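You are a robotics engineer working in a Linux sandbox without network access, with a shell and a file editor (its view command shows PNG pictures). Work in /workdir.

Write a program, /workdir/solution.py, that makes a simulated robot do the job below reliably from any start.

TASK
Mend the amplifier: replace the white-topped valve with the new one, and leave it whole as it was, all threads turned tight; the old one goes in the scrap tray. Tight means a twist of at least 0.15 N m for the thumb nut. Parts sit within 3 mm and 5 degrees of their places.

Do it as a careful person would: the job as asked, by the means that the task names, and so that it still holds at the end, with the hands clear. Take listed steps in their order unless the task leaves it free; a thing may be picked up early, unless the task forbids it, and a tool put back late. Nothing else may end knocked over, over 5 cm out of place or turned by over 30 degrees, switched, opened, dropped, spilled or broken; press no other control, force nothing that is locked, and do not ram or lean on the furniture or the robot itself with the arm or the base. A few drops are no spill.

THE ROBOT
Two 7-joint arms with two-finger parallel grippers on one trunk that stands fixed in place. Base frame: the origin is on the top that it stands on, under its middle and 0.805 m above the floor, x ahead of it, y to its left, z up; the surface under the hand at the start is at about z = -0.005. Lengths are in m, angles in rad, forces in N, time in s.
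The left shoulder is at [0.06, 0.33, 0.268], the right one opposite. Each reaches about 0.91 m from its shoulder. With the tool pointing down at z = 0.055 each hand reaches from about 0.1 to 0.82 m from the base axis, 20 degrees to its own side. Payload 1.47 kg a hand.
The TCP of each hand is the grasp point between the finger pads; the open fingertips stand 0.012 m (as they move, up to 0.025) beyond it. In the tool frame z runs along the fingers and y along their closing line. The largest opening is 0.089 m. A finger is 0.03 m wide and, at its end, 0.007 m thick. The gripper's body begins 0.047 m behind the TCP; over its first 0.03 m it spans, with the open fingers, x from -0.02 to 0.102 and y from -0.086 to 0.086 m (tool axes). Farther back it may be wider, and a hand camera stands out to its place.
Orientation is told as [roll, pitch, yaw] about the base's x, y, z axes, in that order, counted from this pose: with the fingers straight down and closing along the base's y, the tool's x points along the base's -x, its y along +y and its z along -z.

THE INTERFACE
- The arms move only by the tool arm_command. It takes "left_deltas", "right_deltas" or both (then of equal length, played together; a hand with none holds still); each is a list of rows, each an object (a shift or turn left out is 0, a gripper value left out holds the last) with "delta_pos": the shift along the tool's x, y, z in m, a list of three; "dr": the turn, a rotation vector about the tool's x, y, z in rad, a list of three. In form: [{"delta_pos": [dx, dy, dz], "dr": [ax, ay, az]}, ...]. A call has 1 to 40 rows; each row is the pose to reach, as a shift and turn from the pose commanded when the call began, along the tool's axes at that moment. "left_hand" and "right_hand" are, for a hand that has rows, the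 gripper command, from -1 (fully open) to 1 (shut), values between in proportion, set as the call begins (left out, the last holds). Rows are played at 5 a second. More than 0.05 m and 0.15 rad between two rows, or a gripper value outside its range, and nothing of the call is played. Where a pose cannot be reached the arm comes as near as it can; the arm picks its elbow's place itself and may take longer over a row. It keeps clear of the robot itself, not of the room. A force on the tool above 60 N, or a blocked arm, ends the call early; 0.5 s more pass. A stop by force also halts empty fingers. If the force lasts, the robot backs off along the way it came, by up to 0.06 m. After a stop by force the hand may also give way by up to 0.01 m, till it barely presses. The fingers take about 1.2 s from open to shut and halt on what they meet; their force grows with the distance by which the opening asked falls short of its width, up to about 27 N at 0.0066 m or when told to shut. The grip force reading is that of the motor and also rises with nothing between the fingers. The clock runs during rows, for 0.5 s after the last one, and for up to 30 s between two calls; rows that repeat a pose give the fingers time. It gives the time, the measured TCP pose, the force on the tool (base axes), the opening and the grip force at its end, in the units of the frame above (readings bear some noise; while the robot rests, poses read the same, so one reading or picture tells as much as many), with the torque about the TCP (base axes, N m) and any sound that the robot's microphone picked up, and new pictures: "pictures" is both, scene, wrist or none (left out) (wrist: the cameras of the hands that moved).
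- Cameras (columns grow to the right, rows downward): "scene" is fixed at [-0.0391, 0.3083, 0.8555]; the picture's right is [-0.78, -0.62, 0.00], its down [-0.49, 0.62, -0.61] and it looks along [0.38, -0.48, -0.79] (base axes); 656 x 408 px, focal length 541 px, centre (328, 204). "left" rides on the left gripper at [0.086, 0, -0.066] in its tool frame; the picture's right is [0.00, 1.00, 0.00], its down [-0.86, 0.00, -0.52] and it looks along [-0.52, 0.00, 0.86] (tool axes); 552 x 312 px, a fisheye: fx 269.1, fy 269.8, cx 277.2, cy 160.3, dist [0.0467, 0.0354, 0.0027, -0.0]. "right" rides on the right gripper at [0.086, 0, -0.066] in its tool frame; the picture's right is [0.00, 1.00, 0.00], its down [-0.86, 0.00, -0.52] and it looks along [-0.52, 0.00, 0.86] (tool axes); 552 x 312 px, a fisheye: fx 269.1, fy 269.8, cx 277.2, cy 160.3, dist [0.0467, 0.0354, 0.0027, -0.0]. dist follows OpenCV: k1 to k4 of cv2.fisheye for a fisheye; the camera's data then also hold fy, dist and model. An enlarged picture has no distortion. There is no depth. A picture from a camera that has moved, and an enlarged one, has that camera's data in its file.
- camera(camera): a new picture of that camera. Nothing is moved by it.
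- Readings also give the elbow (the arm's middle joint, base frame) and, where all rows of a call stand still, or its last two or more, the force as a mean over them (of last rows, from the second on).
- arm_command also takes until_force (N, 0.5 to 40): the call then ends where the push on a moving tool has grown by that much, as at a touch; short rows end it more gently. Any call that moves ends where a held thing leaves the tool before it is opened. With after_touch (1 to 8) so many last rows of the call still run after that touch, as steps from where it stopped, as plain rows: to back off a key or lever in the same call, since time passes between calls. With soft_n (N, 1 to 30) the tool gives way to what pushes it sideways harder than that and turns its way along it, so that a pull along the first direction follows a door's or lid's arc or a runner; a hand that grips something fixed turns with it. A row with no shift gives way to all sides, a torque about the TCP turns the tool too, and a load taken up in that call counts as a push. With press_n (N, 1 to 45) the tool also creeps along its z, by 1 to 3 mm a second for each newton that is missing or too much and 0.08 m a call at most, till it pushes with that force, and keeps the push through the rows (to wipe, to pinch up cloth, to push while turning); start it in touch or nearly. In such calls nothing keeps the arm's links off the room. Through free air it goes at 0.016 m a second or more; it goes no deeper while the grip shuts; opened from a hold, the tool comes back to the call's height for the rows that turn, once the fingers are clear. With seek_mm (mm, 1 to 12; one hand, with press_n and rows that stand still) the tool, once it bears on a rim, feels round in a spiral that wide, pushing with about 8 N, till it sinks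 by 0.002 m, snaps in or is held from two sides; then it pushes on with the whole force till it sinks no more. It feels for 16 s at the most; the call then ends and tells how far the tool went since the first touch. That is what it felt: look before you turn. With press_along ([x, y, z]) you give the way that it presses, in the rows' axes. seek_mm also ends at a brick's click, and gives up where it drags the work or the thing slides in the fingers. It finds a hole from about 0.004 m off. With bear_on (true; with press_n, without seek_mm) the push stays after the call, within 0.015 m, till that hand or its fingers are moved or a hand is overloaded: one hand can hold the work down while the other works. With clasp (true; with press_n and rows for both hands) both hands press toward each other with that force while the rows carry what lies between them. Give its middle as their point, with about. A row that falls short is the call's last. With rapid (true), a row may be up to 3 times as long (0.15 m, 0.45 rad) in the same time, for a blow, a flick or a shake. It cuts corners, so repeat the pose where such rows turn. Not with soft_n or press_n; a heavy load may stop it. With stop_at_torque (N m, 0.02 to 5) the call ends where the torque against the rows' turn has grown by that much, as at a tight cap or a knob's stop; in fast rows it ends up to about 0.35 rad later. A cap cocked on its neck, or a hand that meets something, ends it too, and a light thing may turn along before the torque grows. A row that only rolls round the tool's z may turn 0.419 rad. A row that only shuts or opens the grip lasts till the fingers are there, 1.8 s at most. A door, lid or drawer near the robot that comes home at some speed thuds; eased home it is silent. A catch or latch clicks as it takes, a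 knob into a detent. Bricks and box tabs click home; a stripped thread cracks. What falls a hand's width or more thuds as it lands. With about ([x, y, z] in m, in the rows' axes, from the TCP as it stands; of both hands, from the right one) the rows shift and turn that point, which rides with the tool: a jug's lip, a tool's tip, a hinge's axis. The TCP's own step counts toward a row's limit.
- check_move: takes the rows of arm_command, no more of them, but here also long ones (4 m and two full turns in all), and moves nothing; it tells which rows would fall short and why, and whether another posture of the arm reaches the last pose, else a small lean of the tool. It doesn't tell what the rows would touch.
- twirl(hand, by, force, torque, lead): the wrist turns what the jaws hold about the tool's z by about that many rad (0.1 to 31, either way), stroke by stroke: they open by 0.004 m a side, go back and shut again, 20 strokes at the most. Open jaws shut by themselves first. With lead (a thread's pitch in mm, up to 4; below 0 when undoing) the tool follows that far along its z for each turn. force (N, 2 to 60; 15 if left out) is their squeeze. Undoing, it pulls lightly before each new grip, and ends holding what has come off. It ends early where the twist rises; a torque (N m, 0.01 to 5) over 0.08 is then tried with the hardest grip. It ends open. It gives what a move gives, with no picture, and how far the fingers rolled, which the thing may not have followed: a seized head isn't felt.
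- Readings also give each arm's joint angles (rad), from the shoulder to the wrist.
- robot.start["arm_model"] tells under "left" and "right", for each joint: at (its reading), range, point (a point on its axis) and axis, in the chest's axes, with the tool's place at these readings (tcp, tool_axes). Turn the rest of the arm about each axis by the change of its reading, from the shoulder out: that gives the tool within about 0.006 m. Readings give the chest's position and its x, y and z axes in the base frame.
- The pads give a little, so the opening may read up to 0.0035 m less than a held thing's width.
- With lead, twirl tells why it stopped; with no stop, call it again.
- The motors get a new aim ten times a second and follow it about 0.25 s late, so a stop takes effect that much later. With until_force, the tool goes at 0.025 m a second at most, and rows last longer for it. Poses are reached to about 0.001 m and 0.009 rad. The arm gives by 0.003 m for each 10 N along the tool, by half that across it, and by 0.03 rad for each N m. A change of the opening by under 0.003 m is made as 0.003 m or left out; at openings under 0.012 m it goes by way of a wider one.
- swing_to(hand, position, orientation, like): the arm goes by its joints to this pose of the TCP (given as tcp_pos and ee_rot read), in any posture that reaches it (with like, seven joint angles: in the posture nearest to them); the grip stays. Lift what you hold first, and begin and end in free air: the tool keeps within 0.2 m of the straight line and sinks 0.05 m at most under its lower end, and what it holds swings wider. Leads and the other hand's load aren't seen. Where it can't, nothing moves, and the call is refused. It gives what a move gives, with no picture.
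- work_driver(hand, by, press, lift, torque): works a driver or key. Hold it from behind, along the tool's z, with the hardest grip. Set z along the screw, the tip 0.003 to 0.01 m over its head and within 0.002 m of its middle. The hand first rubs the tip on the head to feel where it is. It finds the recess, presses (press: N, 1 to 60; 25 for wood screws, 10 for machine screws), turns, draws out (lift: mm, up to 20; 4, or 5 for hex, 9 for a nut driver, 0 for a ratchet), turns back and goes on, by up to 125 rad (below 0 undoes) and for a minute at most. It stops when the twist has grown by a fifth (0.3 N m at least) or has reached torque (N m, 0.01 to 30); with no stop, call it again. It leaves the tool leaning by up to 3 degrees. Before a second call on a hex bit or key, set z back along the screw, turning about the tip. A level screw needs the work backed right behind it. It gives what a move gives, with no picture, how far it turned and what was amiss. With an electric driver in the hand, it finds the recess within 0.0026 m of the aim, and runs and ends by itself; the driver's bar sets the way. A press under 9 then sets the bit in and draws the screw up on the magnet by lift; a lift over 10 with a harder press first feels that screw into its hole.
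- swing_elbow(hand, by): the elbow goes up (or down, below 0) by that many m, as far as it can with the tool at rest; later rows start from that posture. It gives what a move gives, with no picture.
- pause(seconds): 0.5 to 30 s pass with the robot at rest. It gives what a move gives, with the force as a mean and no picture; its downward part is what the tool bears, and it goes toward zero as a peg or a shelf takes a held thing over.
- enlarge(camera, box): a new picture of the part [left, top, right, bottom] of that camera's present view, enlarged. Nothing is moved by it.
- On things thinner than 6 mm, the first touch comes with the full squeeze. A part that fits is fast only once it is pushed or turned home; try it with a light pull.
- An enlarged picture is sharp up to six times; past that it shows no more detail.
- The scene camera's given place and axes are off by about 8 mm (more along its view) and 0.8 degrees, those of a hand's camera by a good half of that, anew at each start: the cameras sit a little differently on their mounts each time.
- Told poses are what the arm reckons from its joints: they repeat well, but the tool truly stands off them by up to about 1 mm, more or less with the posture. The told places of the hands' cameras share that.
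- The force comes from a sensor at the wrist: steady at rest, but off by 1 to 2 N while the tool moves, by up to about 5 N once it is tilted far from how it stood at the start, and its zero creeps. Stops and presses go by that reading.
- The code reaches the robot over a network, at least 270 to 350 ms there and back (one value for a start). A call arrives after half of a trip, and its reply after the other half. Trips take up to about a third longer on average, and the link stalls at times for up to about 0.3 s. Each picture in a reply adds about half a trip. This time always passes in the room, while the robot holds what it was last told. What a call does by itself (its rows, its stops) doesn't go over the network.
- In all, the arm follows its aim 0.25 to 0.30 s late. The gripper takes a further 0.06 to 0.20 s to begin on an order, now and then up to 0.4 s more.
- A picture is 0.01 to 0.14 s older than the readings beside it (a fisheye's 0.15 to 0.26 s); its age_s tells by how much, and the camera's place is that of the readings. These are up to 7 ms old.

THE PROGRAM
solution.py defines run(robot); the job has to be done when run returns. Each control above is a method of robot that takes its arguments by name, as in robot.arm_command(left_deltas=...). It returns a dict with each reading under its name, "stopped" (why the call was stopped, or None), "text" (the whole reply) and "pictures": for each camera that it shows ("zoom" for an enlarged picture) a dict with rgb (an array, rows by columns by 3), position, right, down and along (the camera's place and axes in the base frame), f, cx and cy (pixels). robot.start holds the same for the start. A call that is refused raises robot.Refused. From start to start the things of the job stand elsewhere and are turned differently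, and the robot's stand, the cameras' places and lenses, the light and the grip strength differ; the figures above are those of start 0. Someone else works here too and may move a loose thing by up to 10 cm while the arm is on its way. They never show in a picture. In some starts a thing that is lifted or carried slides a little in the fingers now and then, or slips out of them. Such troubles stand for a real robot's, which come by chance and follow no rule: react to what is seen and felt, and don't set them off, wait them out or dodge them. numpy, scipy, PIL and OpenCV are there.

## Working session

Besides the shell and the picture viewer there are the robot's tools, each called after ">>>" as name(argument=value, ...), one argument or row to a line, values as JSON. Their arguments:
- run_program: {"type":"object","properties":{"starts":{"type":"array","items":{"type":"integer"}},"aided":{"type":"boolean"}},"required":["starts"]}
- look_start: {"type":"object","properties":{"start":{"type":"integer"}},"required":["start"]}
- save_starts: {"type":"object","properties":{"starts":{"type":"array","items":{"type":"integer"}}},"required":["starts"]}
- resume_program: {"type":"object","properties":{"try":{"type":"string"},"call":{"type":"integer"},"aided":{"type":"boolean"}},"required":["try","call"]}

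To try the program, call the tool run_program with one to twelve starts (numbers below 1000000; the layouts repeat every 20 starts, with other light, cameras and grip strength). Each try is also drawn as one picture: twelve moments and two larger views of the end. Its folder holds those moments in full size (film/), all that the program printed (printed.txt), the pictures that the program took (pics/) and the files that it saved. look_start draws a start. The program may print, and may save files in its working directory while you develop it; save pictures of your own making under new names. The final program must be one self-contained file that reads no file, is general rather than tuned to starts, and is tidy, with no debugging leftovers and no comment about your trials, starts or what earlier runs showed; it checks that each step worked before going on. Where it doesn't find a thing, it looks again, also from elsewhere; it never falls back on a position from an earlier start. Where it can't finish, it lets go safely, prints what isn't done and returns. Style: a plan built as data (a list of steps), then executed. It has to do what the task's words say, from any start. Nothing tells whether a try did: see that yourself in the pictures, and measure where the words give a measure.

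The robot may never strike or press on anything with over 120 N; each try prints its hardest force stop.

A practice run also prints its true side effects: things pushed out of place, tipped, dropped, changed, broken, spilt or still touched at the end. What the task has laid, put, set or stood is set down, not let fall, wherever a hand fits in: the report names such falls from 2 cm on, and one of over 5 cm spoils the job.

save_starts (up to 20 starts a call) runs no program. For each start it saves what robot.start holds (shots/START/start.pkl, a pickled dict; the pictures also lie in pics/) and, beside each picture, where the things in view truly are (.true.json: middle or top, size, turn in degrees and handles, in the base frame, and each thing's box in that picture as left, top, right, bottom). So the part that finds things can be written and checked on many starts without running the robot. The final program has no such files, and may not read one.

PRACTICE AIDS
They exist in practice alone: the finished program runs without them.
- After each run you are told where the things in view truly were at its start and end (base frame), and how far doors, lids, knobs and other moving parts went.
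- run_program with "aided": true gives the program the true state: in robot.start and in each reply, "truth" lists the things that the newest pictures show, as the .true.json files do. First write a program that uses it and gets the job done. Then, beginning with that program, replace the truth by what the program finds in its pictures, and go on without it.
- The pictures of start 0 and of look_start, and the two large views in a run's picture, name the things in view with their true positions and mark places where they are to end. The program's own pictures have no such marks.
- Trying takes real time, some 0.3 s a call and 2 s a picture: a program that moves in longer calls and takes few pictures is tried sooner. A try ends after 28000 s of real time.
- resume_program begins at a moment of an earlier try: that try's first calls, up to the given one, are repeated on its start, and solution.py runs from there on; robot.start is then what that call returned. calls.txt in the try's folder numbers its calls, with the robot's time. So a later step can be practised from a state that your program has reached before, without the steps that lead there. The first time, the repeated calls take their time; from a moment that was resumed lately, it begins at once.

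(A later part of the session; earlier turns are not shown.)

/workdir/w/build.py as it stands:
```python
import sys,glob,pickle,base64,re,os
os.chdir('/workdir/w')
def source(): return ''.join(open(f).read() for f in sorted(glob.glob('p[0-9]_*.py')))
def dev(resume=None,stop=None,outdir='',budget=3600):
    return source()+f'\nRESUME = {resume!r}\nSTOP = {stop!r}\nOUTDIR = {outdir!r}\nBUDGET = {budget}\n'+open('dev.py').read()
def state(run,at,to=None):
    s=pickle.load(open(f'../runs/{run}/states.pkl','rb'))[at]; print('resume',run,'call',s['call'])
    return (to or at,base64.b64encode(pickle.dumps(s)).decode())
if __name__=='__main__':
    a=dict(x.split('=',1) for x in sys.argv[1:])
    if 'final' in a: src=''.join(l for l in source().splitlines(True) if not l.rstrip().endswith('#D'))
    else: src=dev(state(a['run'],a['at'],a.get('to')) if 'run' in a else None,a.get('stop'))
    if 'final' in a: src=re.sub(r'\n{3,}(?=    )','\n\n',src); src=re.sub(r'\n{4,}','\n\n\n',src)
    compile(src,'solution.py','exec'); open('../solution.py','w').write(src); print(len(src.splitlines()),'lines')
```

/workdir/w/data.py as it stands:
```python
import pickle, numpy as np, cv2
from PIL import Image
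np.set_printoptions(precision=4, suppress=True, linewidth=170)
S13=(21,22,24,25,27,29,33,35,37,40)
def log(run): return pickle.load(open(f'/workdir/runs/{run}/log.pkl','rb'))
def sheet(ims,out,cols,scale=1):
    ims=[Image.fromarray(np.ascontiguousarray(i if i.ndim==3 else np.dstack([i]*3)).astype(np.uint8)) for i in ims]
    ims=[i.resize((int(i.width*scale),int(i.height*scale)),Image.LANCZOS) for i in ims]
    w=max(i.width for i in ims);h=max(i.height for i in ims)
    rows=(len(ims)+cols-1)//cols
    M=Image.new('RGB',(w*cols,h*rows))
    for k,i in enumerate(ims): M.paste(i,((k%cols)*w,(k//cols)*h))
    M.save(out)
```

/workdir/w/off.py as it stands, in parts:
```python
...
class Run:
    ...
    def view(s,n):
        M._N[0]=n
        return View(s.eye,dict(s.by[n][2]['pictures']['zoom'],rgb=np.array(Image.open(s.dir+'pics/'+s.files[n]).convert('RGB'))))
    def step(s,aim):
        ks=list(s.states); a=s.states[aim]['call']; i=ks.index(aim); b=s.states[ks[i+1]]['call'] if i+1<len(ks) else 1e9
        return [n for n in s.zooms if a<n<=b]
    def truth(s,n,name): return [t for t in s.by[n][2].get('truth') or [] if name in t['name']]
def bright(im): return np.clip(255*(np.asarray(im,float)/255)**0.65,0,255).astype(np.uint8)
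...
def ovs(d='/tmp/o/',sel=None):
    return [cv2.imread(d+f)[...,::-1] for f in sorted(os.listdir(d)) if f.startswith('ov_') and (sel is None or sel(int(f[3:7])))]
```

View /workdir/runs/019_start149/film.png

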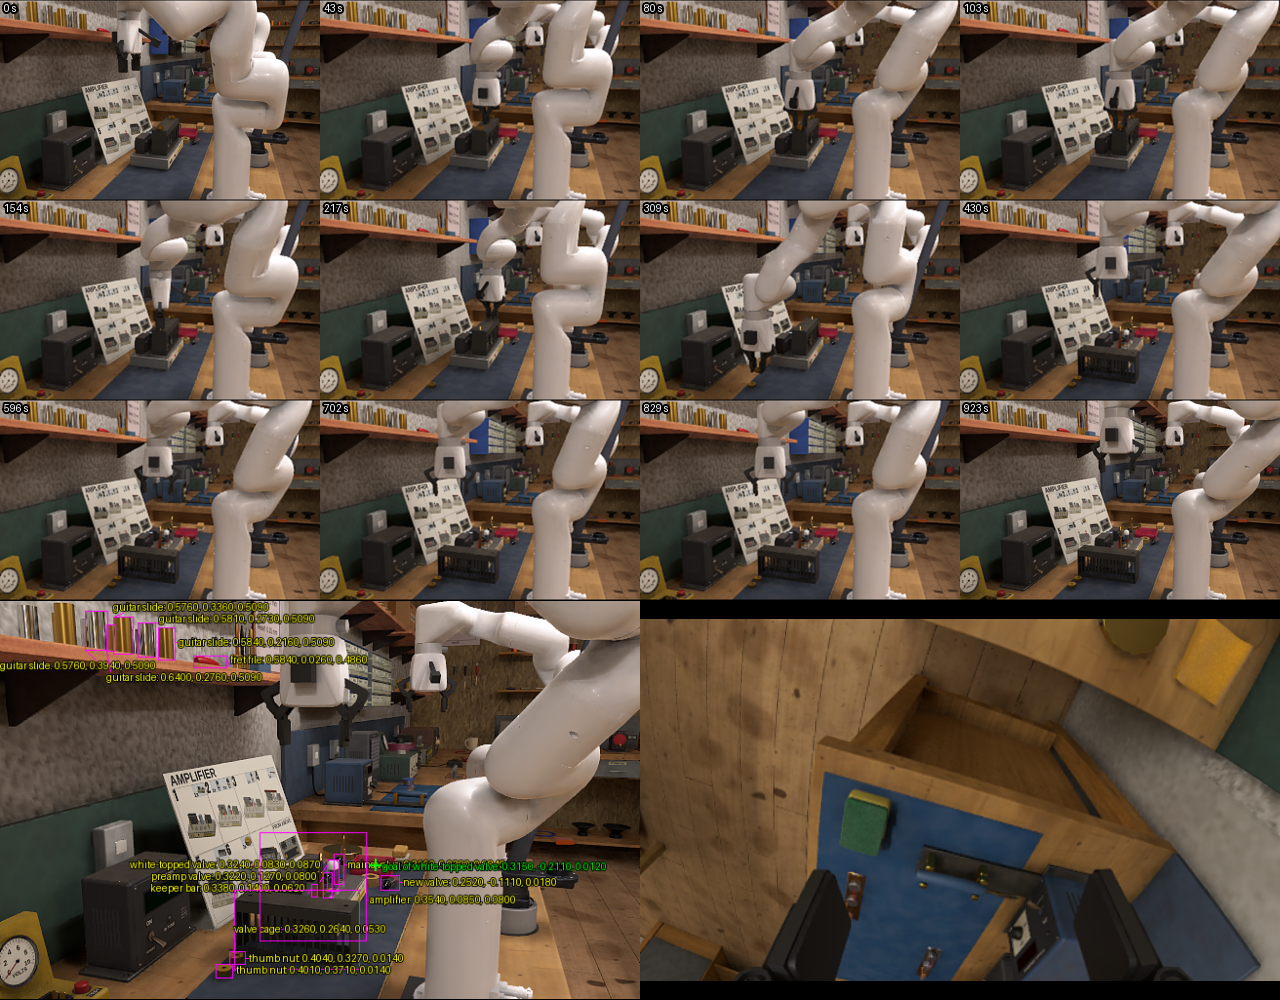

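```bash
cd /workdir/w && cat > t12.py <<'E'
from off import *
import re
ims=[]
for name,n0 in (('019_start149',189),('019_start142',330)):
    r=Run(name); wide=[n for n in r.zooms if n>n0 and r.by[n-1][0]=='arm_command' and r.by[n][2]['pictures']['zoom']['f']<600]
    print(name,wide[:14]); 
    sel=wide[:7:2] if '149' in name else wide[1:3]
    for n in sel: ims.append(bright(r.view(n).rgb)); print(n,r.truth(n,'keeper'))
r=Run('019_start142')
ims+=ovs(r.dir,lambda n:n in r.step('take the bar off'))[-8:-6]
sheet(ims,'a.png',4,0.8)
E
python3 t12.py; grep -m1 -A45 "put the bar on" ../runs/019_start142/notes.txt | cut -c1-150
```

```text
019_start149 [194, 200, 204, 214, 220, 222, 224, 226, 230, 232, 236, 241, 247, 251]
194 [{'name': 'keeper bar', 'centre': [0.338, 0.14, 0.062], 'size': [0.18, 0.022, 0.008], 'yaw': -79.0, 'tilt': 90, 'foot_top_z': [0.051, 0.073]}]
204 [{'name': 'keeper bar', 'centre': [0.338, 0.14, 0.062], 'size': [0.18, 0.022, 0.008], 'yaw': -79.0, 'tilt': 90, 'foot_top_z': [0.051, 0.073]}]
220 [{'name': 'keeper bar', 'centre': [0.338, 0.14, 0.062], 'size': [0.18, 0.022, 0.008], 'yaw': -79.0, 'tilt': 90, 'foot_top_z': [0.051, 0.073]}]
224 [{'name': 'keeper bar', 'centre': [0.338, 0.14, 0.062], 'size': [0.18, 0.022, 0.008], 'yaw': -79.0, 'tilt': 90, 'foot_top_z': [0.051, 0.073]}]
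019_start142 [371, 377, 387, 397, 403, 411, 413, 415, 417, 419, 423, 440, 446, 454]
377 [{'name': 'keeper bar', 'centre': [0.405, 0.377, 0.014], 'size': [0.18, 0.022, 0.008], 'yaw': -17.0, 'tilt': 43, 'foot_top_z': [0.004, 0.024]}]
387 [{'name': 'keeper bar', 'centre': [0.405, 0.377, 0.014], 'size': [0.18, 0.022, 0.008], 'yaw': -17.0, 'tilt': 43, 'foot_top_z': [0.004, 0.024]}]
[365 826.8] ===== put the bar on
[366 831.3]    . l [0.3006 0.1225 0.2034] e [ 0.8  0.5 -0.1] [-4.  3.  1.] w 0.0888 F [-0.3  0.7 -0.6] T [-0.09 -0.04  0.  ] q [-1.7  0.7  2.5  2.6 -0
[367 831.3] see (0.005, 0.005) 0.8519 [ 0.14 -0.54 -0.  ] [-0. -0. -0.] [0.3024 0.2034 0.1485]
[368 831.3] see (0.005, 0.005) 0.8558 [ 0.2  0.1 -0. ] [-0. -0. -0.] [0.2975 0.0402 0.1485]
[368 831.3] amp [0.3    0.1218 0.1485] -0.0301 0.0035 span 0.1634
[369 831.3] see (0.011, 0.09) 0.4429 [-3.92  0.24  3.52] [ 0.  0. 31.] [0.2961 0.1225 0.126 ]
[370 836.0]    . l [0.3245 0.342  0.273 ] e [-0.2  1.1 -0.5] [-1.  4.  3.] w 0.0888 F [-0.3  0.8 -0.7] T [-0.12 -0.04 -0.01] q [-2.2  1.   2.5  2.5 -0
[371 836.0] search bar 0 0.5221 [0.4056 0.3806 0.0115]
[373 836.0] see (0.011, 0.09) 0.5035 [-1.77 -2.35  6.77] [-0.  0. 27.] [0.4046 0.3774 0.0183]
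[373 836.0] search bar 0 0.4437 [0.325  0.2572 0.0115]
[373 836.0] search bar 0.043 0.4779 [0.343  0.2598 0.0545]
[373 836.0] search bar 0.095 0.5534 [0.3155 0.2656 0.1065]
[375 836.0] see (0.011, 0.09) 0.5539 [-0.76  2.08 -3.41] [ 0. -0.  1.] [0.3149 0.2641 0.1031]
[375 836.0] search bar 0.095 0.4923 [0.3081 0.339  0.1065]
[375 836.0] search bar 0.134 0.4079 [0.3582 0.3276 0.1455]
[376 851.2]    . l [0.3101 0.4185 0.2726] e [ 0.3  0.5 -0.9] [-4.  3. -1.] w 0.0888 F [-0.3  0.8 -0.6] T [-0.1  -0.04  0.  ] q [-2.4  1.1  2.5  2.5 -0
[377 851.2] search bar 0 0.6346 [0.4065 0.3799 0.0115]
[379 851.2] see (0.011, 0.09) 0.5893 [-0.29 -0.27 -0.06] [-0.  0. 28.] [0.4035 0.3774 0.0114]
[379 851.2] search bar 0 0.5366 [0.2579 0.323  0.0115]
[381 851.2] see (0.011, 0.09) 0.4256 [-0.07 -0.25 -1.1 ] [ 0. -0. 19.] [0.2849 0.3232 0.0104]
[381 851.2] search bar 0.043 0.5313 [0.2858 0.3303 0.0545]
[383 851.2] see (0.011, 0.09) 0.4009 [ -4.37   1.31 -20.35] [ 0. -0. 36.] [0.2721 0.3283 0.0341]
[383 851.2] search bar 0.043 0.5158 [0.3936 0.3824 0.0545]
[385 851.2] see (0.011, 0.09) 0.4341 [ -0.04  -5.45 -16.69] [-0.  0. -2.] [0.3977 0.3795 0.0378]
[385 851.2] search bar 0.095 0.446 [0.3075 0.3415 0.1065]
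[385 851.2] search bar 0.134 0.4388 [0.3449 0.3479 0.1455]
[386 872.9]    . l [0.3765 0.3399 0.2726] e [ 0.7 -0.2 -0.9] [-1.  6. -0.] w 0.0888 F [-0.5  0.8 -0.3] T [-0.12 -0.07  0.  ] q [-2.1  0.9  2.4  2.4 -0
[387 872.9] search bar 0 0.5175 [0.4039 0.3817 0.0115]
[389 872.9] see (0.011, 0.09) 0.5084 [-1.38 -2.81  6.49] [-0.  0. 27.] [0.4047 0.3776 0.018 ]
[389 872.9] search bar 0 0.4706 [0.327  0.258  0.0115]
[389 872.9] search bar 0.043 0.5871 [0.5504 0.3826 0.0545]
[391 872.9] see (0.011, 0.09) 0.4301 [-3.16 -1.71 12.23] [-0. -0.  2.] [0.5464 0.378  0.0667]
[391 872.9] search bar 0.043 0.499 [0.3886 0.1572 0.0545]
[391 872.9] search bar 0.095 0.565 [0.3321 0.2643 0.1065]
[393 872.9] see (0.011, 0.09) 0.377 [ 0.09 -2.8   3.37] [-0.  0. -0.] [0.3356 0.2636 0.1099]
[393 872.9] search bar 0.095 0.5231 [0.5069 0.3414 0.1065]
[395 872.9] see (0.011, 0.09) 0.3662 [ 2.56 -1.86  8.93] [-0. -0. 22.] [0.5044 0.3442 0.1154]
[395 872.9] search bar 0.134 0.4724 [0.5164 0.3333 0.1455]
[396 896.7]    . l [0.3166 0.2649 0.2728] e [-0.1  0.6 -0.7] [-2.  5.  0.] w 0.0888 F [-0.3  0.7 -0.4] T [-0.1  -0.04  0.01] q [-2.   1.   2.5  2.5 -0
[397 896.7] search bar 0 0.4959 [0.326  0.26   0.0115]
[397 896.7] search bar 0.043 0.5038 [0.3263 0.2698 0.0545]
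[399 896.7] see (0.011, 0.09) 0.5054 [  5.46  -2.19 -22.33] [-0.  0.  2.] [0.3213 0.2586 0.0322]
[399 896.7] search bar 0.043 0.4272 [0.2827 0.2728 0.0545]
[399 896.7] search bar 0.095 0.5026 [0.3212 0.2602 0.1065]
[401 896.7] see (0.011, 0.09) 0.518 [-0.27  0.6   0.49] [0. 0. 6.] [0.3099 0.2595 0.107 ]
[401 896.7] search bar 0.095 0.4568 [0.4074 0.2105 0.1065]
```

View /workdir/w/a.png

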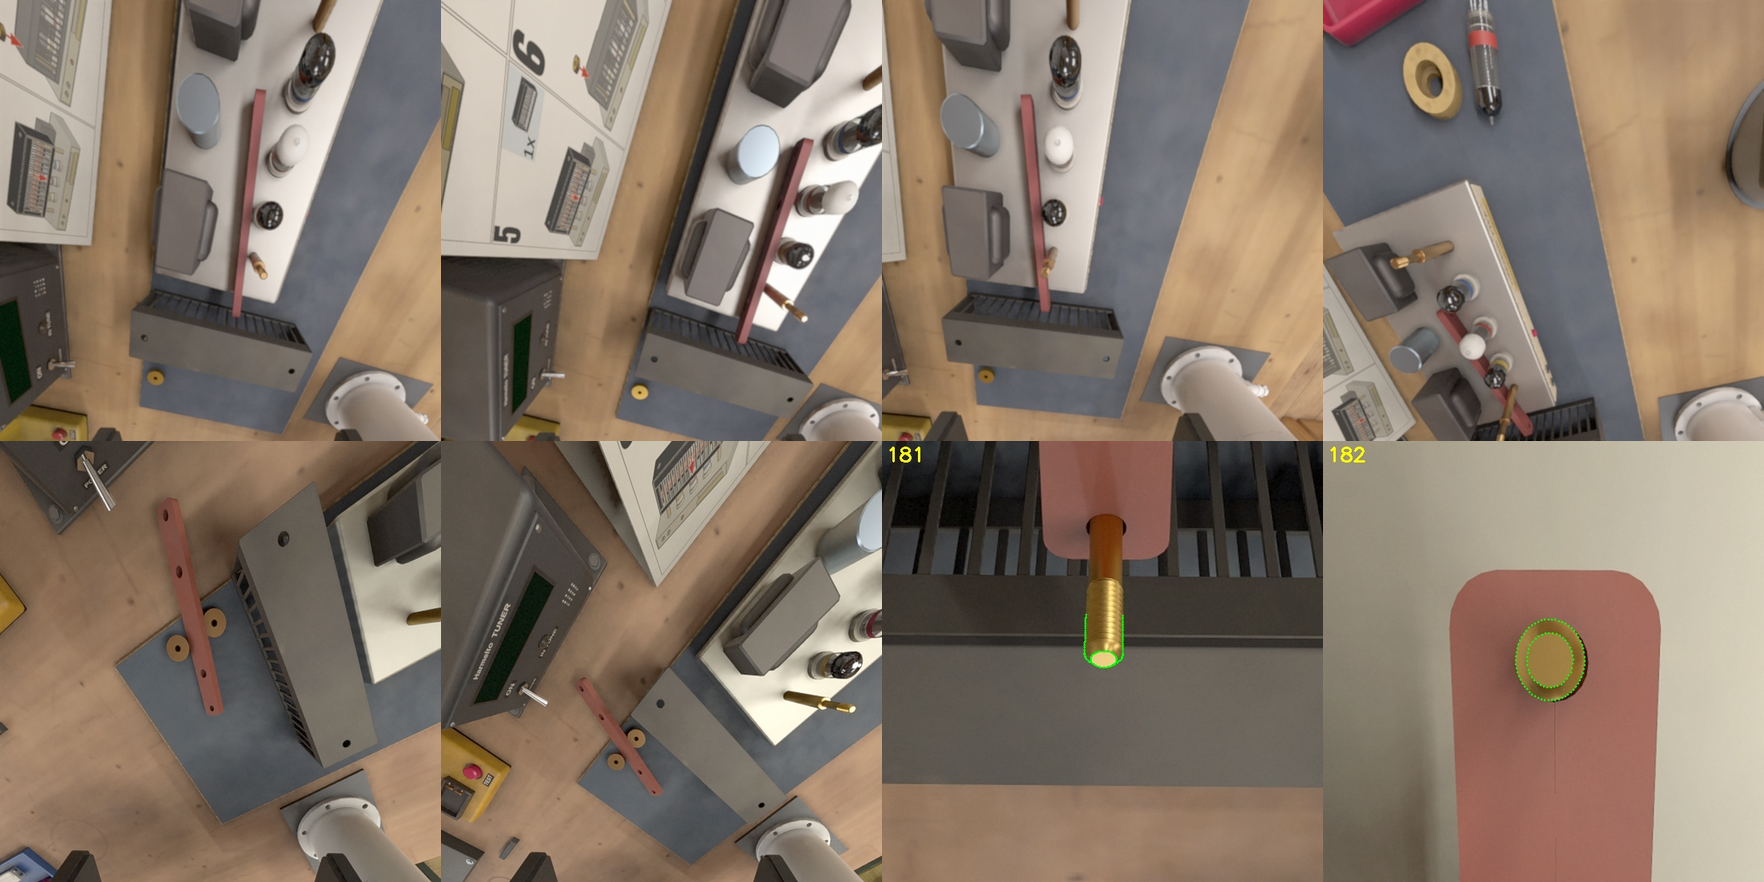

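```bash
cd /workdir && cat w/p1_base.py w/p2_parts.py
```

```text
"""Mends the valve amplifier.

The left hand does the work and is guided by its own camera, which it first calibrates on a
thumb nut. The right hand holds the amplifier down while the old valve is pulled.

Poses are 4x4 matrices in the base frame. The amplifier's frame lies on the mat under the middle
of the cage, with x towards its back, y along the studs to the left and z up.
"""
from dataclasses import dataclass
from functools import partial
from itertools import product

import cv2
import numpy as np
from numpy.linalg import inv, norm
from scipy.optimize import least_squares
from scipy.spatial.transform import Rotation


class Setback(Exception):
    """A step did not go as meant."""


def require(holds, complaint):
    if not holds:
        raise Setback(complaint)


# ---------------------------------------------------------------------------------- geometry

QUARTER = np.pi / 2
FLIP = np.diag([-1.0, 1.0, -1.0, 1.0])      # the tool pointing down, at yaw 0


def shift(x=0.0, y=0.0, z=0.0):
    pose = np.eye(4)
    pose[:3, 3] = x, y, z
    return pose


def turn(x=0.0, y=0.0, z=0.0):
    pose = np.eye(4)
    pose[:3, :3] = Rotation.from_rotvec([x, y, z]).as_matrix()
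    return pose


def nudge(six):
    return shift(*six[:3]) @ turn(*six[3:])


def origin(pose):
    return pose[:3, 3]


def rotvec(pose):
    return Rotation.from_matrix(pose[:3, :3]).as_rotvec()


def heading(pose):
    """The turn of a roughly upright frame about the vertical."""
    return np.arctan2(pose[1, 0] - pose[0, 1], pose[0, 0] + pose[1, 1])


def apply(pose, points):
    return np.asarray(points) @ pose[:3, :3].T + origin(pose)


def unit(vectors):
    return vectors / norm(vectors, axis=-1, keepdims=True)


def wrap(angle):
    return (angle + np.pi) % (2 * np.pi) - np.pi


def spread(extent, step):
    """Values from -extent over 0 to extent, at most a step apart."""
    return np.linspace(-extent, extent, 2 * int(np.ceil(extent / step)) + 1)


def level(pose, z):
    """The upright pose with the same place and heading, at that height."""
    return shift(*origin(pose)[:2], z) @ turn(z=heading(pose))


# An outline is an array of edge points, each row a position and the edge's direction there.

def arc(radius, y=0.0, z=0.0, count=40, first=0.0, last=2 * np.pi):
    angle = first + (last - first) * (np.arange(count) + 0.5) / count
    cos, sin, zero = np.cos(angle), np.sin(angle), np.zeros(count)
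    return np.stack([radius * cos, y + radius * sin, z + zero, -sin, cos, zero], 1)


def line(start, end, count=20):
    return np.c_[np.linspace(start, end, count), np.tile(unit(np.subtract(end, start)), (count, 1))]


def oblong(half_x, half_y, corner=0.005):
    return np.vstack(
        [line((x, corner - half_y, 0), (x, half_y - corner, 0), 50) for x in (-half_x, half_x)]
        + [line((corner - half_x, y, 0), (half_x - corner, y, 0)) for y in (-half_y, half_y)])


def lathe(profile, marks, lens, spacing):
    """The outline of a thing that is round about z, as a lens at that place sees it.

    The profile lists (z, radius) upwards; at the heights in marks an edge runs round it.
    """
    facing, spans, pieces = np.arctan2(lens[1], lens[0]), [], []
    for (z0, r0), (z1, r1) in zip(profile, profile[1:]):
        grazing = (r0 + (r1 - r0) / (z1 - z0) * (lens[2] - z0)) / (norm(lens[:2]) + 1e-9)
        spans.append(np.arccos(np.clip(grazing, -1, 1)))
        for angle in (facing - spans[-1], facing + spans[-1]) if abs(grazing) < 1 else ():
            ends = [(r * np.cos(angle), r * np.sin(angle), z) for z, r in ((z0, r0), (z1, r1))]
            pieces.append(line(*ends, int(np.hypot(z1 - z0, r1 - r0) * np.sin(spans[-1]) / spacing)))
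    for (z, radius), below, above in zip(profile[1:], spans, spans[1:]):
        first, last = 0 if z in marks else min(below, above), max(below, above)
        pieces += [arc(radius, 0, z, int(radius * (last - first) / spacing),
                       facing + side * first, facing + side * last) for side in (-1, 1)]
    return np.vstack(pieces)


# ----------------------------------------------------------------------- the parts' measures

STUD_Y = 0.082                              # the studs stand this far to either side
SOCKETS_Y = (-0.044, 0.0, 0.044)
CHASSIS_TOP, SOCKET_TOP, BAR_TOP, CAGE_TOP, STUD_TOP, NUT_TOP = (
    0.043, 0.051, 0.119, 0.134, 0.145, 0.147)
LEVELS = (0, CHASSIS_TOP, 0.095, CAGE_TOP)  # of what a loose thing may come to lie on
MAT_Z = 0.004                               # until it has been found by touch
MAT_CORNER = (0.1, 0.345)                   # how far back and to the left a thing may be laid
TRAY_FLOOR, TRAY_RIM = 0.004, 0.025
STAND = (-0.035, -0.195, 0.02)              # the top of a wooden ring on the mat
PITCH = 0.001

# A valve's frame is in its middle, with y towards its top.
VALVE_RADIUS, PIN_LENGTH, FOOT, BAND, DOME = 0.0105, 0.007, -0.03, (-0.018, -0.011), 0.012
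VALVE_PROFILE = [(-0.029, 0.0104), (BAND[0], 0.0105), (BAND[1], 0.0105), (DOME, 0.0104),
                 (0.021, 0.0103), (0.026, 0.0068), (0.0285, 0.0018), (0.033, 0.0012)]
STUD_PROFILE = [(-0.008, 0.003), (-0.001, 0.003), (0.0, 0.002), (1e-6, 0.0)]

# What the hand has to keep off, as (x, y, half x, half y, top, rounding) in the amplifier's frame:
# chassis, transformers, studs and valves, and the wooden ring.
FIXTURES = [(0.028, 0, 0.072, 0.125, CHASSIS_TOP, 0), (0.066, 0, 0.026, 0.103, 0.105, 0),
            (0, 0, 0, STUD_Y, STUD_TOP, 0.005), (0, 0, 0, 0.044, 0.115, VALVE_RADIUS),
            (*STAND[:2], 0, 0, STAND[2], 0.02)]
TRAY_WALLS = ([(x, 0, 0.002, 0.048, 0, 0) for x in (-0.053, 0.053)]
              + [(0, y, 0.053, 0.002, 0, 0) for y in (-0.048, 0.048)])


def stud_edges(lens):
    return lathe(STUD_PROFILE, [0.0], lens, 0.0003)


def valve_edges(lens):
    lying = turn(x=-QUARTER)
    outline = lathe(VALVE_PROFILE, [*BAND, DOME], apply(inv(lying), lens), 0.001)
    return np.c_[apply(lying, outline[:, :3]), apply(lying, outline[:, 3:])]


def plate_edges(half_x, half_y, radius, z=0.0):
    """A plate with a circle at each stud."""
    return np.vstack([oblong(half_x, half_y), arc(radius, STUD_Y, z), arc(radius, -STUD_Y, z)])


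@dataclass(eq=False)
class Shape:
    """What a thing looks like, and how it is looked for."""
    edges: object                           # its outline, or what gives that for a lens' place
    half: tuple                             # of its extent in x and y
    twist: float                            # how far it turns either way until it looks the same
    hint: float                             # the share of its outline that is worth a closer look
    proof: float                            # the share that has to be seen from close by
    cell: float = 0.0005                    # the grain at which it is matched
    reds: tuple = ()                        # (point, how much red there speaks for it) pairs

    def outline(self, view, pose):
        return self.edges(origin(inv(pose) @ view.camera)) if callable(self.edges) else self.edges


NUT = Shape(np.vstack([arc(0.012, count=60), arc(0.0032)]), (0.012, 0.012), 0, 0.6, 0.7, 0.0003)
STUD = Shape(stud_edges, (0.005, 0.005), 0, 0.5, 0.5, 0.0002)
CAGE = Shape(plate_edges(0.027, 0.097, 0.0039), (0.027, 0.097), QUARTER, 0.45, 0.5)
BAR = Shape(plate_edges(0.011, 0.09, 0.0035), (0.011, 0.09), QUARTER, 0.5, 0.68)
VALVE = Shape(valve_edges, (VALVE_RADIUS, 0.036), np.pi, 0.48, 0.68, reds=(
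    ((0, np.mean(BAND), VALVE_RADIUS), 0.3), ((0, 0.002, 0.007), -0.15), ((0, -0.027, 0.005), -0.15)))
TRAY = Shape(oblong(0.055, 0.05, 0.012), (0.055, 0.05), QUARTER, 0.45, 0.45)
CLOSED_TOP = Shape(plate_edges(0.027, 0.097, 0.012, NUT_TOP - CAGE_TOP), (0.027, 0.097), 0.5, 0.4, 0.4)


@dataclass(eq=False)
class Part:
    """A loose thing. Its frame is in the middle of its top, unless it is a valve."""
    name: str
    shape: Shape
    height: float                           # of its frame over what it lies on
    grip: float = 0.0                       # of the TCP over its top
    seat: np.ndarray = None                 # where it belongs, in the amplifier's frame
    parking: np.ndarray = None              # where it waits, likewise
    lying: np.ndarray = None                # where it was last known to be, while it is off
    lost: bool = False

    @property
    def width(self):
        return 2 * self.shape.half[0]

    @property
    def blocks(self):
        top = VALVE_RADIUS if self.shape is VALVE else 0
        return TRAY_WALLS if self.shape is TRAY else [(0, 0, *self.shape.half, top, 0)]

    @property
    def footprint(self):
        """What it covers where it lies, as rows of x, y, z and a radius."""
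        half_x, half_y = self.shape.half
        return np.array([(0, y, -self.height, half_x) for y in spread(half_y - half_x / 2, half_x)])


def list_parts():
    crosswise, free_end = turn(z=QUARTER), shift(0, 0.325, VALVE_RADIUS)
    return {part.name: part for part in (
        Part('left nut', NUT, 0.013, 0.015, shift(0, STUD_Y, NUT_TOP), shift(0.09, 0.285, 0.013)),
        Part('right nut', NUT, 0.013, 0.015, shift(0, -STUD_Y, NUT_TOP), shift(0.09, 0.24, 0.013)),
        Part('cage', CAGE, 0.091, -0.003, shift(z=CAGE_TOP), shift(0, 0.18, 0.091) @ crosswise),
        Part('bar', BAR, 0.008, 0.018, shift(z=BAR_TOP)),
        Part('old valve', VALVE, VALVE_RADIUS, parking=free_end),
        Part('new valve', VALVE, VALVE_RADIUS, parking=free_end),
        Part('scrap tray', TRAY, TRAY_RIM))}
```

```bash
cd /workdir && cat w/p3_vision.py w/p4_arm.py
```

```text
# ------------------------------------------------------------------------------------ seeing

def sample(image, pixels):
    pixels = pixels.astype(np.float32)
    return cv2.remap(image, pixels[..., 0], pixels[..., 1], cv2.INTER_LINEAR,
                     borderMode=cv2.BORDER_REPLICATE)


def told_pose(picture):
    pose = shift(*picture['position'])
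    pose[:3, :3] = np.array([picture['right'], picture['down'], picture['along']]).T
    return pose


def is_red(rgb, share=0.48):
    return (rgb[..., 1] < share * rgb[..., 0]) & (rgb[..., 2] < (share + 0.14) * rgb[..., 0])


class View:
    """An enlarged picture of the hand's camera."""

    def __init__(self, eye, picture):
        self.eye = eye
        self.tool = told_pose(picture) @ inv(eye.MOUNT)
        self.rgb = np.asarray(picture['rgb'], np.float32)
        self.focal = picture['f']
        self.centre = np.array([picture['cx'], picture['cy']]) - 0.5

    @property
    def camera(self):
        return self.eye.camera_at(self.tool)

    def project(self, points):
        local = apply(inv(self.camera), points)
        return self.centre + self.focal * local[..., :2] / np.maximum(local[..., 2:], 1e-4)

    def shows(self, pixels, margin=2):
        size = np.array(self.rgb.shape[1::-1])
        return np.all((pixels > margin) & (pixels < size - 1 - margin), -1)

    def onto(self, plane, points):
        """Where the rays through these points meet the xy plane of a pose, in that frame."""
        lens, points = origin(inv(plane) @ self.camera), apply(inv(plane), points)
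        return lens + (points - lens) * (lens[2] / (lens[2] - points[..., 2:]))

    def flatten(self, plane, half, cell):
        """The picture as it lies in the xy plane of a pose, and which cells it covers."""
        x, y = np.meshgrid(*[np.arange(-n, n + 1) * cell for n in half])
        pixels = self.project(apply(plane, np.stack([x, y, 0 * x], -1)))
        blur = max(0.8, 0.4 * cell * self.focal / norm(origin(plane) - origin(self.camera)))
        return sample(cv2.GaussianBlur(self.rgb, (0, 0), blur), pixels), self.shows(pixels)

    def colour(self, pose, half):
        """The prevailing colour in a square round a pose."""
        return np.median(self.flatten(pose, (8, 8), half / 8)[0], axis=(0, 1))

    def slide(self, shape, guess, reach, cell, taken):
        """Slides a shape in its plane to where the edges run its way; gives score and pose."""
        outline = shape.outline(self, guess)
        points = self.onto(guess, apply(guess, outline[:, :3]))
        way = unit(self.onto(guess, apply(guess, outline[:, :3] + 1e-4 * outline[:, 3:])) - points)
        cells = np.round(points[:, :2] / cell).astype(int)
        half, spare = np.abs(cells).max(0), int(reach / cell)
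        kernel = np.zeros((2 * half[1] + 1, 2 * half[0] + 1, 2), np.float32)
        np.add.at(kernel, tuple((cells + half).T[::-1]),
                  np.c_[way[:, 1] ** 2 - way[:, 0] ** 2, -2 * way[:, 0] * way[:, 1]] / len(way))
        flat, covered = self.flatten(guess, half + spare, cell)
        dy, dx = np.gradient(cv2.GaussianBlur(np.log(flat + 25), (0, 0), 1), axis=(0, 1))
        xx, yy, xy = (dx * dx).sum(2), (dy * dy).sum(2), (dx * dy).sum(2)
        field = np.dstack([xx - yy, 2 * xy]) * (covered / (xx + yy + 0.03 ** 2))[..., None]
        scores = cv2.matchTemplate(field.astype(np.float32), kernel, cv2.TM_CCORR)
        for point, weight in shape.reds:
            x, y = np.clip(self.onto(guess, apply(guess, point))[:2] / cell + half, 0, 2 * half).astype(int)
            scores += weight * is_red(flat[y:y + 2 * spare + 1, x:x + 2 * spare + 1])
        for place in taken:
            spot = (self.onto(guess, origin(place))[:2] / cell + spare).astype(int).tolist()
            cv2.circle(scores, spot, int(np.clip(max(shape.half), 0.02, 0.036) / cell), 0, -1)
        _, score, _, best = cv2.minMaxLoc(scores)
        return score, guess @ shift(*(np.array(best) - spare) * cell)

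    def match(self, shape, guess, reach, twist=0.0, depth=0.0, tilt=0.0, taken=()):
        """The best score and pose of a shape, so far shifted, turned, raised and tipped at most.

        It is not looked for at places that are taken.
        """
        cell = shape.cell * (1 + 15 * reach + 5 * tilt)
        share = 2 * cell / max(shape.half)
        lens = origin(inv(guess) @ self.camera)
        guesses = [guess @ shift(*lens * rise / lens[2]) @ turn(z=angle) @ turn(x=tip)
                   for rise in spread(depth, share * lens[2])
                   for angle in spread(min(twist, shape.twist), share)
                   for tip in spread(tilt, share * lens[2] / max(shape.half))]
        return max((self.slide(shape, each, reach, cell, taken) for each in guesses),
                   key=lambda hit: hit[0])

    def trace(self, outline, pose, reach):
        """The edge next to each point of an outline: its pixel, its normal and its weight."""
        pixels = self.project(apply(pose, outline[:, :3]))
        way = unit(self.project(apply(pose, outline[:, :3] + 1e-4 * outline[:, 3:])) - pixels)
        normal = way[:, ::-1] * [1, -1]
        steps = np.arange(-reach - 1, reach + 1.01, 0.5)
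        across = steps[None, :, None] * normal[:, None]
        profile = np.mean([sample(self.rgb, (pixels + k * way)[:, None] + across)
                           for k in range(-3, 4)], 0)
        slope, steps = norm(profile[:, 4:] - profile[:, :-4], axis=2), steps[2:-2]
        best = (slope * np.exp(-0.5 * (steps / reach) ** 2)).argmax(1)
        peak = slope[np.arange(len(best)), best]
        mass = np.maximum(slope - 0.6 * peak[:, None], 1e-9) * (abs(steps - steps[best, None]) <= 2)
        offset = (mass * steps).sum(1) / mass.sum(1)
        contrast = peak / (norm(profile.mean(1), axis=1) + 40)
        weight = np.clip(contrast / 0.05 - 0.4, 0, 1) * self.shows(pixels, reach)
        return pixels + offset[:, None] * normal, normal, weight

    def gaps(self, outline, pose, edges):
        """How many pixels each point of an outline lies off its traced edge."""
        return ((self.project(apply(pose, outline[:, :3])) - edges[0]) * edges[1]).sum(1)

    def support(self, outline, pose):
        """The share of an outline that lies on edges."""
        edges = self.trace(outline, pose, 3)
        return np.mean(edges[2] * (abs(self.gaps(outline, pose, edges)) < 1.5))


def fit(sights, guess, slack, reaches=(8, 4, 2.5)):
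    """Draws a pose onto the edges in (view, outline) pairs; slack is its six-fold leeway."""
    slack, six = np.maximum(slack, 1e-6), np.zeros(6)
    for reach in reaches:
        traces = [view.trace(outline, guess @ nudge(six * slack), reach) for view, outline in sights]

        def misfit(trial):
            pose = guess @ nudge(trial * slack)
            gaps = np.concatenate([edges[2] * view.gaps(outline, pose, edges)
                                   for (view, outline), edges in zip(sights, traces)])
            return np.r_[gaps / np.sqrt(1 + (2 * gaps / reach) ** 2), 3 * trial]

        six = least_squares(misfit, six, max_nfev=20).x
    overlay(sights, guess @ nudge(six * slack))  #D
    return guess @ nudge(six * slack)


class Eye:
    """The camera on a hand, with what is known of how it truly sits."""
    MOUNT = shift(0.0868, -0.0012, -0.065) @ turn(-0.4258, -0.4258, 1.5284)

    def __init__(self, robot, arm):
        self.robot, self.arm = robot, arm
        self.lens = robot.start['pictures'][arm.side]
        self.error = np.zeros(6)            # of the camera on its mount
        self.sag = np.zeros(2)              # of the hand, about the base's x and y
        self.view = None                    # the latest

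    def true_tool(self, tool):
        return tool @ turn(*tool[:2, :3].T @ self.sag)

    def camera_at(self, tool):
        return self.true_tool(tool) @ self.MOUNT @ nudge(self.error)

    def look(self, pose, half_x, half_y):
        """An enlarged picture that covers an oblong in the xy plane of a pose."""
        corners = [(x, y, 0) for x in (-half_x, half_x) for y in (-half_y, half_y)]
        rays = apply(inv(self.camera_at(self.arm.tool)) @ pose, corners)
        off_axis = np.arctan2(norm(rays[:, :2], axis=1), rays[:, 2])
        radius = self.lens['f'] * off_axis * np.polyval([*self.lens['dist'][::-1], 1], off_axis ** 2)
        pixels = unit(rays[:, :2]) * radius[:, None] + [self.lens['cx'], self.lens['cy']]
        height, width = self.lens['rgb'].shape[:2]
        u, v = np.clip((pixels.min(0) + pixels.max(0)) / 2, 8, [width - 8, height - 8])
        half = np.clip(1.15 * np.abs(pixels - [u, v]).max(), width / 12, width / 2.5)
        u, rise = np.clip(u, half, width - half), min(half / 2, v, height - v)
        box = [int(u - half), int(v - rise), int(u + half), int(v + rise)]
        self.view = View(self, self.robot.enlarge(camera=self.arm.side, box=box)['pictures']['zoom'])
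        return self.view

    def see(self, shape, guess, reach, twist=0.0, depth=0.0, tilt=0.0, proof=None):
        """The exact pose of a shape that is close to a guess, or None if it is not there."""
        view = self.look(guess, *np.add(shape.half, reach))
        pose = view.match(shape, guess, reach, twist, depth, tilt)[1]
        slack = [reach, reach, depth, tilt, tilt / 10, min(twist, shape.twist)]
        outline = shape.outline(view, pose)
        pose = fit([(view, outline)], pose, slack, (4, 2.5) if shape is STUD else (8, 4, 2.5))
        note('see', shape.half, view.support(outline, pose), (origin(inv(guess) @ pose) * 1000).round(2), (rotvec(inv(guess) @ pose) * 1000).round(), origin(pose))  #D
        return pose if view.support(outline, pose) > (proof or shape.proof) else None

    def calibrate(self, sightings, tops, felt_z):
        """Finds the camera's true seat and the tops of the nuts from (nut, view, edges) sightings.

        Pictures can't tell the height of the camera from that of the nuts, so the first nut's
        height comes from a touch.
        """
        def misfit(values):
            self.error, self.sag = values[:6], values[6:8]
            tops = values[8:].reshape(2, 3)
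            gaps = [edges[2] * view.gaps(NUT.edges, shift(*tops[nut]), edges)
                    * norm(origin(view.camera) - tops[nut]) / view.focal
                    for nut, view, edges in sightings]
            return 1000 * np.concatenate(gaps + [[10 * (tops[0, 2] - felt_z)], 0.1 * values[3:8]])

        best = least_squares(misfit, np.r_[np.zeros(8), origin(tops[0]), origin(tops[1])], x_scale=1e-3,
                             loss='soft_l1', f_scale=0.5).x
        spread = np.mean(np.abs(misfit(best)))
        note('calibration', best * 1000, spread)  #D
        require(spread < 0.4, 'the views of the nuts do not agree')
        return best[8:].reshape(2, 3)


# ------------------------------------------------------------------------------------ moving

WIDEST = 0.0888
GIVE = 0.00025                              # m for each newton that the arm pushes with, at the least
FINGERTIP = 0.0243                          # beyond the TCP, with the fingers nearly shut


def hand_balls(width):
    """The hand with that opening, as rows of x, y, z in the tool's frame and a radius."""
    balls = [(0.05, 0, -0.09, 0.025)] + [(0, 0, z, 0.045) for z in np.linspace(-0.11, -0.27, 6)]
    for side in (-1, 1):
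        balls += [(x, side * (width / 2 + radius), z, radius)
                  for x in np.linspace(-0.0115, 0.0115, 5)
                  for z, radius in ((0.021, 0.0035), (0.016, 0.004), (0.01, 0.005), (0.002, 0.006),
                                    (-0.01, 0.007))]
        balls += [(0, side * (width / 2 + 0.022), -0.036, 0.017),
                  (0, side * (width / 4 + 0.036), -0.062, 0.019),
                  (0.086, side * 0.012, -0.067, 0.021)]
    return np.array(balls)


def clearance(pose, balls, blocks):
    """How far balls at a pose keep off (frame, block) pairs; a block is laid out as in FIXTURES."""
    least = np.inf
    for frame, (x, y, half_x, half_y, top, rounding) in blocks:
        local = apply(inv(frame) @ pose, balls[:, :3]) - [x, y, top]
        aside = norm(np.maximum(np.abs(local[:, :2]) - [half_x, half_y], 0), axis=1) - rounding
        away = np.hypot(np.maximum(aside, 0), np.maximum(local[:, 2], 0))
        least = min(least, (away - balls[:, 3]).min())
    return least


class Arm:
    """One arm with its gripper and its latest readings."""

    def __init__(self, robot, side):
        self.robot, self.side = robot, side
        self.shoulder = np.add(robot.start['chest position'],
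                               robot.start['arm_model'][side]['point'][0])
        self.read(robot.start)
        self.aim = self.tool

    def read(self, reply):
        def value(name):
            return np.array(reply[f'{self.side}_{name}'])

        attitude = Rotation.from_euler('xyz', value('ee_rot')).as_rotvec()
        self.tool = shift(*value('tcp_pos')) @ turn(*attitude) @ FLIP
        self.force, self.torque = value('ft_force'), value('ft_torque')
        self.width = float(value('width'))
        self.text, self.stopped = reply['text'], reply['stopped']

    def polar(self, pose):
        """A tool pose as reach, bearing, height, wrist turn and tilt, all about the shoulder."""
        x, y, _ = origin(pose) - self.shoulder
        bearing, yaw = np.arctan2(y, x), heading(pose @ FLIP)
        tilt = rotvec(pose @ FLIP @ turn(z=-yaw))
        return np.array([np.hypot(x, y), bearing, pose[2, 3], wrap(yaw - bearing - np.pi), *tilt[:2]])

    def from_polar(self, reach, bearing, height, wrist, tilt_x=0.0, tilt_y=0.0):
        x, y = self.shoulder[:2] + reach * np.array([np.cos(bearing), np.sin(bearing)])
        return shift(x, y, height) @ turn(tilt_x, tilt_y) @ turn(z=wrist + bearing + np.pi) @ FLIP

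    def with_wrist(self, pose, wrist):
        """The upright tool pose at the same place with that turn of the wrist."""
        return self.from_polar(*self.polar(pose)[:3], wrist)

    def route(self, poses, step=0.04, swing=0.13):
        """Rows of poses that lead round the shoulder and never over the wrist's limit."""
        path, start = [], self.polar(self.aim)
        for end in map(self.polar, poses):
            reach, bearing, height, wrist, *tilt = end - start
            length = norm([reach, bearing * max(start[0], end[0]), height])
            count = max(length / step, (abs(wrist + bearing) + norm(tilt)) / swing, 1)
            path += [self.from_polar(*row)
                     for row in np.linspace(start, end, int(np.ceil(count)) + 1)[1:]]
            start = end
        return path

    def rows(self, path):
        """A path as shifts and turns from the present aim; a turn goes on past a half turn."""
        rows, last = [], np.zeros(3)
        for move in inv(self.aim) @ path:
            angle = rotvec(move)
            last = angle if norm(angle - last) < np.pi else angle - 2 * np.pi * unit(angle)
            rows.append({'delta_pos': origin(move).tolist(), 'dr': last.tolist()})
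        return {f'{self.side}_deltas': rows}

    def can_reach(self, *poses):
        reply = self.robot.check_move(**self.rows(self.route(poses, 0.1, 0.35)))
        note('check', reply['text'][:200])  #D
        return 'every row is in reach' in reply['text']

    def play(self, path, width=None, **manner):
        """Follows a path; tells whether it was stopped on the way."""
        if width is not None:
            manner[f'{self.side}_hand'] = float(np.clip(1 - 2 * width / WIDEST, -1, 1))
        for first in range(0, len(path), 40):
            piece = path[first:first + 40]
            self.read(self.robot.arm_command(**self.rows(piece), **manner))
            short = 'out of reach' in self.text
            track(self, piece[-1], manner)  #D
            self.aim = self.tool if self.stopped or short or 'press_n' in manner else piece[-1]
            require(not short, f'the {self.side} arm could not reach')
            require('left the tool' not in (self.stopped or ''), 'what was held slipped out')
            if self.stopped:
                return True
        return False

    def move(self, *poses, step=0.04, width=None):
        path = self.route(poses, step)
        require(not self.play(path + path[-1:], width), f'the arm was stopped: {self.stopped}')

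    def travel(self, pose, height, width=None):
        """Goes up to a height, across and down to a pose, and feels its way once it is low."""
        up, over, low = [shift(z=max(0, z - end[2, 3])) @ end
                         for end, z in ((self.aim, height), (pose, height), (pose, height - 0.055))]
        self.move(up, over, low, width=width)
        if low[2, 3] > pose[2, 3]:
            require(not self.feel(pose, 6, 0.005), 'something stood in the way')
            self.rest()

    def settle(self, pose, points=((0, 0, 0),)):
        """Goes to a pose and trims it until these points of the tool stand over their places."""
        self.move(pose, step=0.02)
        for enough in np.linspace(0.0003, 0.0006, 7):
            if norm((apply(pose, points) - apply(self.tool, points))[:, :2], axis=1).max() < enough:
                break
            miss = inv(self.tool) @ shift(z=self.tool[2, 3] - pose[2, 3]) @ pose
            self.play([self.aim @ nudge(0.6 * np.r_[origin(miss), rotvec(miss)])] * 2)

    def feel(self, pose, force, step=0.002):
        """Goes towards a pose until the push has grown by that force; tells whether it has."""
        return self.play(self.route([pose], step), until_force=force)

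    def lower(self, depth, force, step=0.002):
        return self.feel(shift(z=-depth) @ self.aim, force, step)

    def lift(self, height, step=0.02):
        self.move(shift(z=height) @ self.aim, step=step)

    def press(self, force, **manner):
        """Pushes straight down with that force; tells whether it was stopped."""
        return self.play([self.aim] * 8, press_n=force, press_along=(-self.aim[2, :3]).tolist(), **manner)

    def back_off(self, height):
        """Rises with care after a push, which leaves the arm's own aim unknown until it is free."""
        caught = height > 0 and self.lower(-height, 40, step=0.005)
        self.rest()
        self.aim = self.tool
        return not caught

    def roll(self, angle, rise, width=None, step=0.41, **manner):
        """Sets the fingers, then turns the upright tool anticlockwise while it rises."""
        shares = np.linspace(0, 1, int(np.ceil(abs(angle) / step)) + 1)[1:]
        path = [shift(z=rise * share) @ self.aim @ turn(z=-angle * share) for share in shares]
        return self.play([self.aim] * (0 if width is None else 4) + path, width, **manner)

    def grip(self, width):
        self.play([self.aim], width)

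    def rest(self):
        self.read(self.robot.pause(seconds=0.5))

    def holds(self, width):
        return -0.004 < self.width - width < 0.002
```

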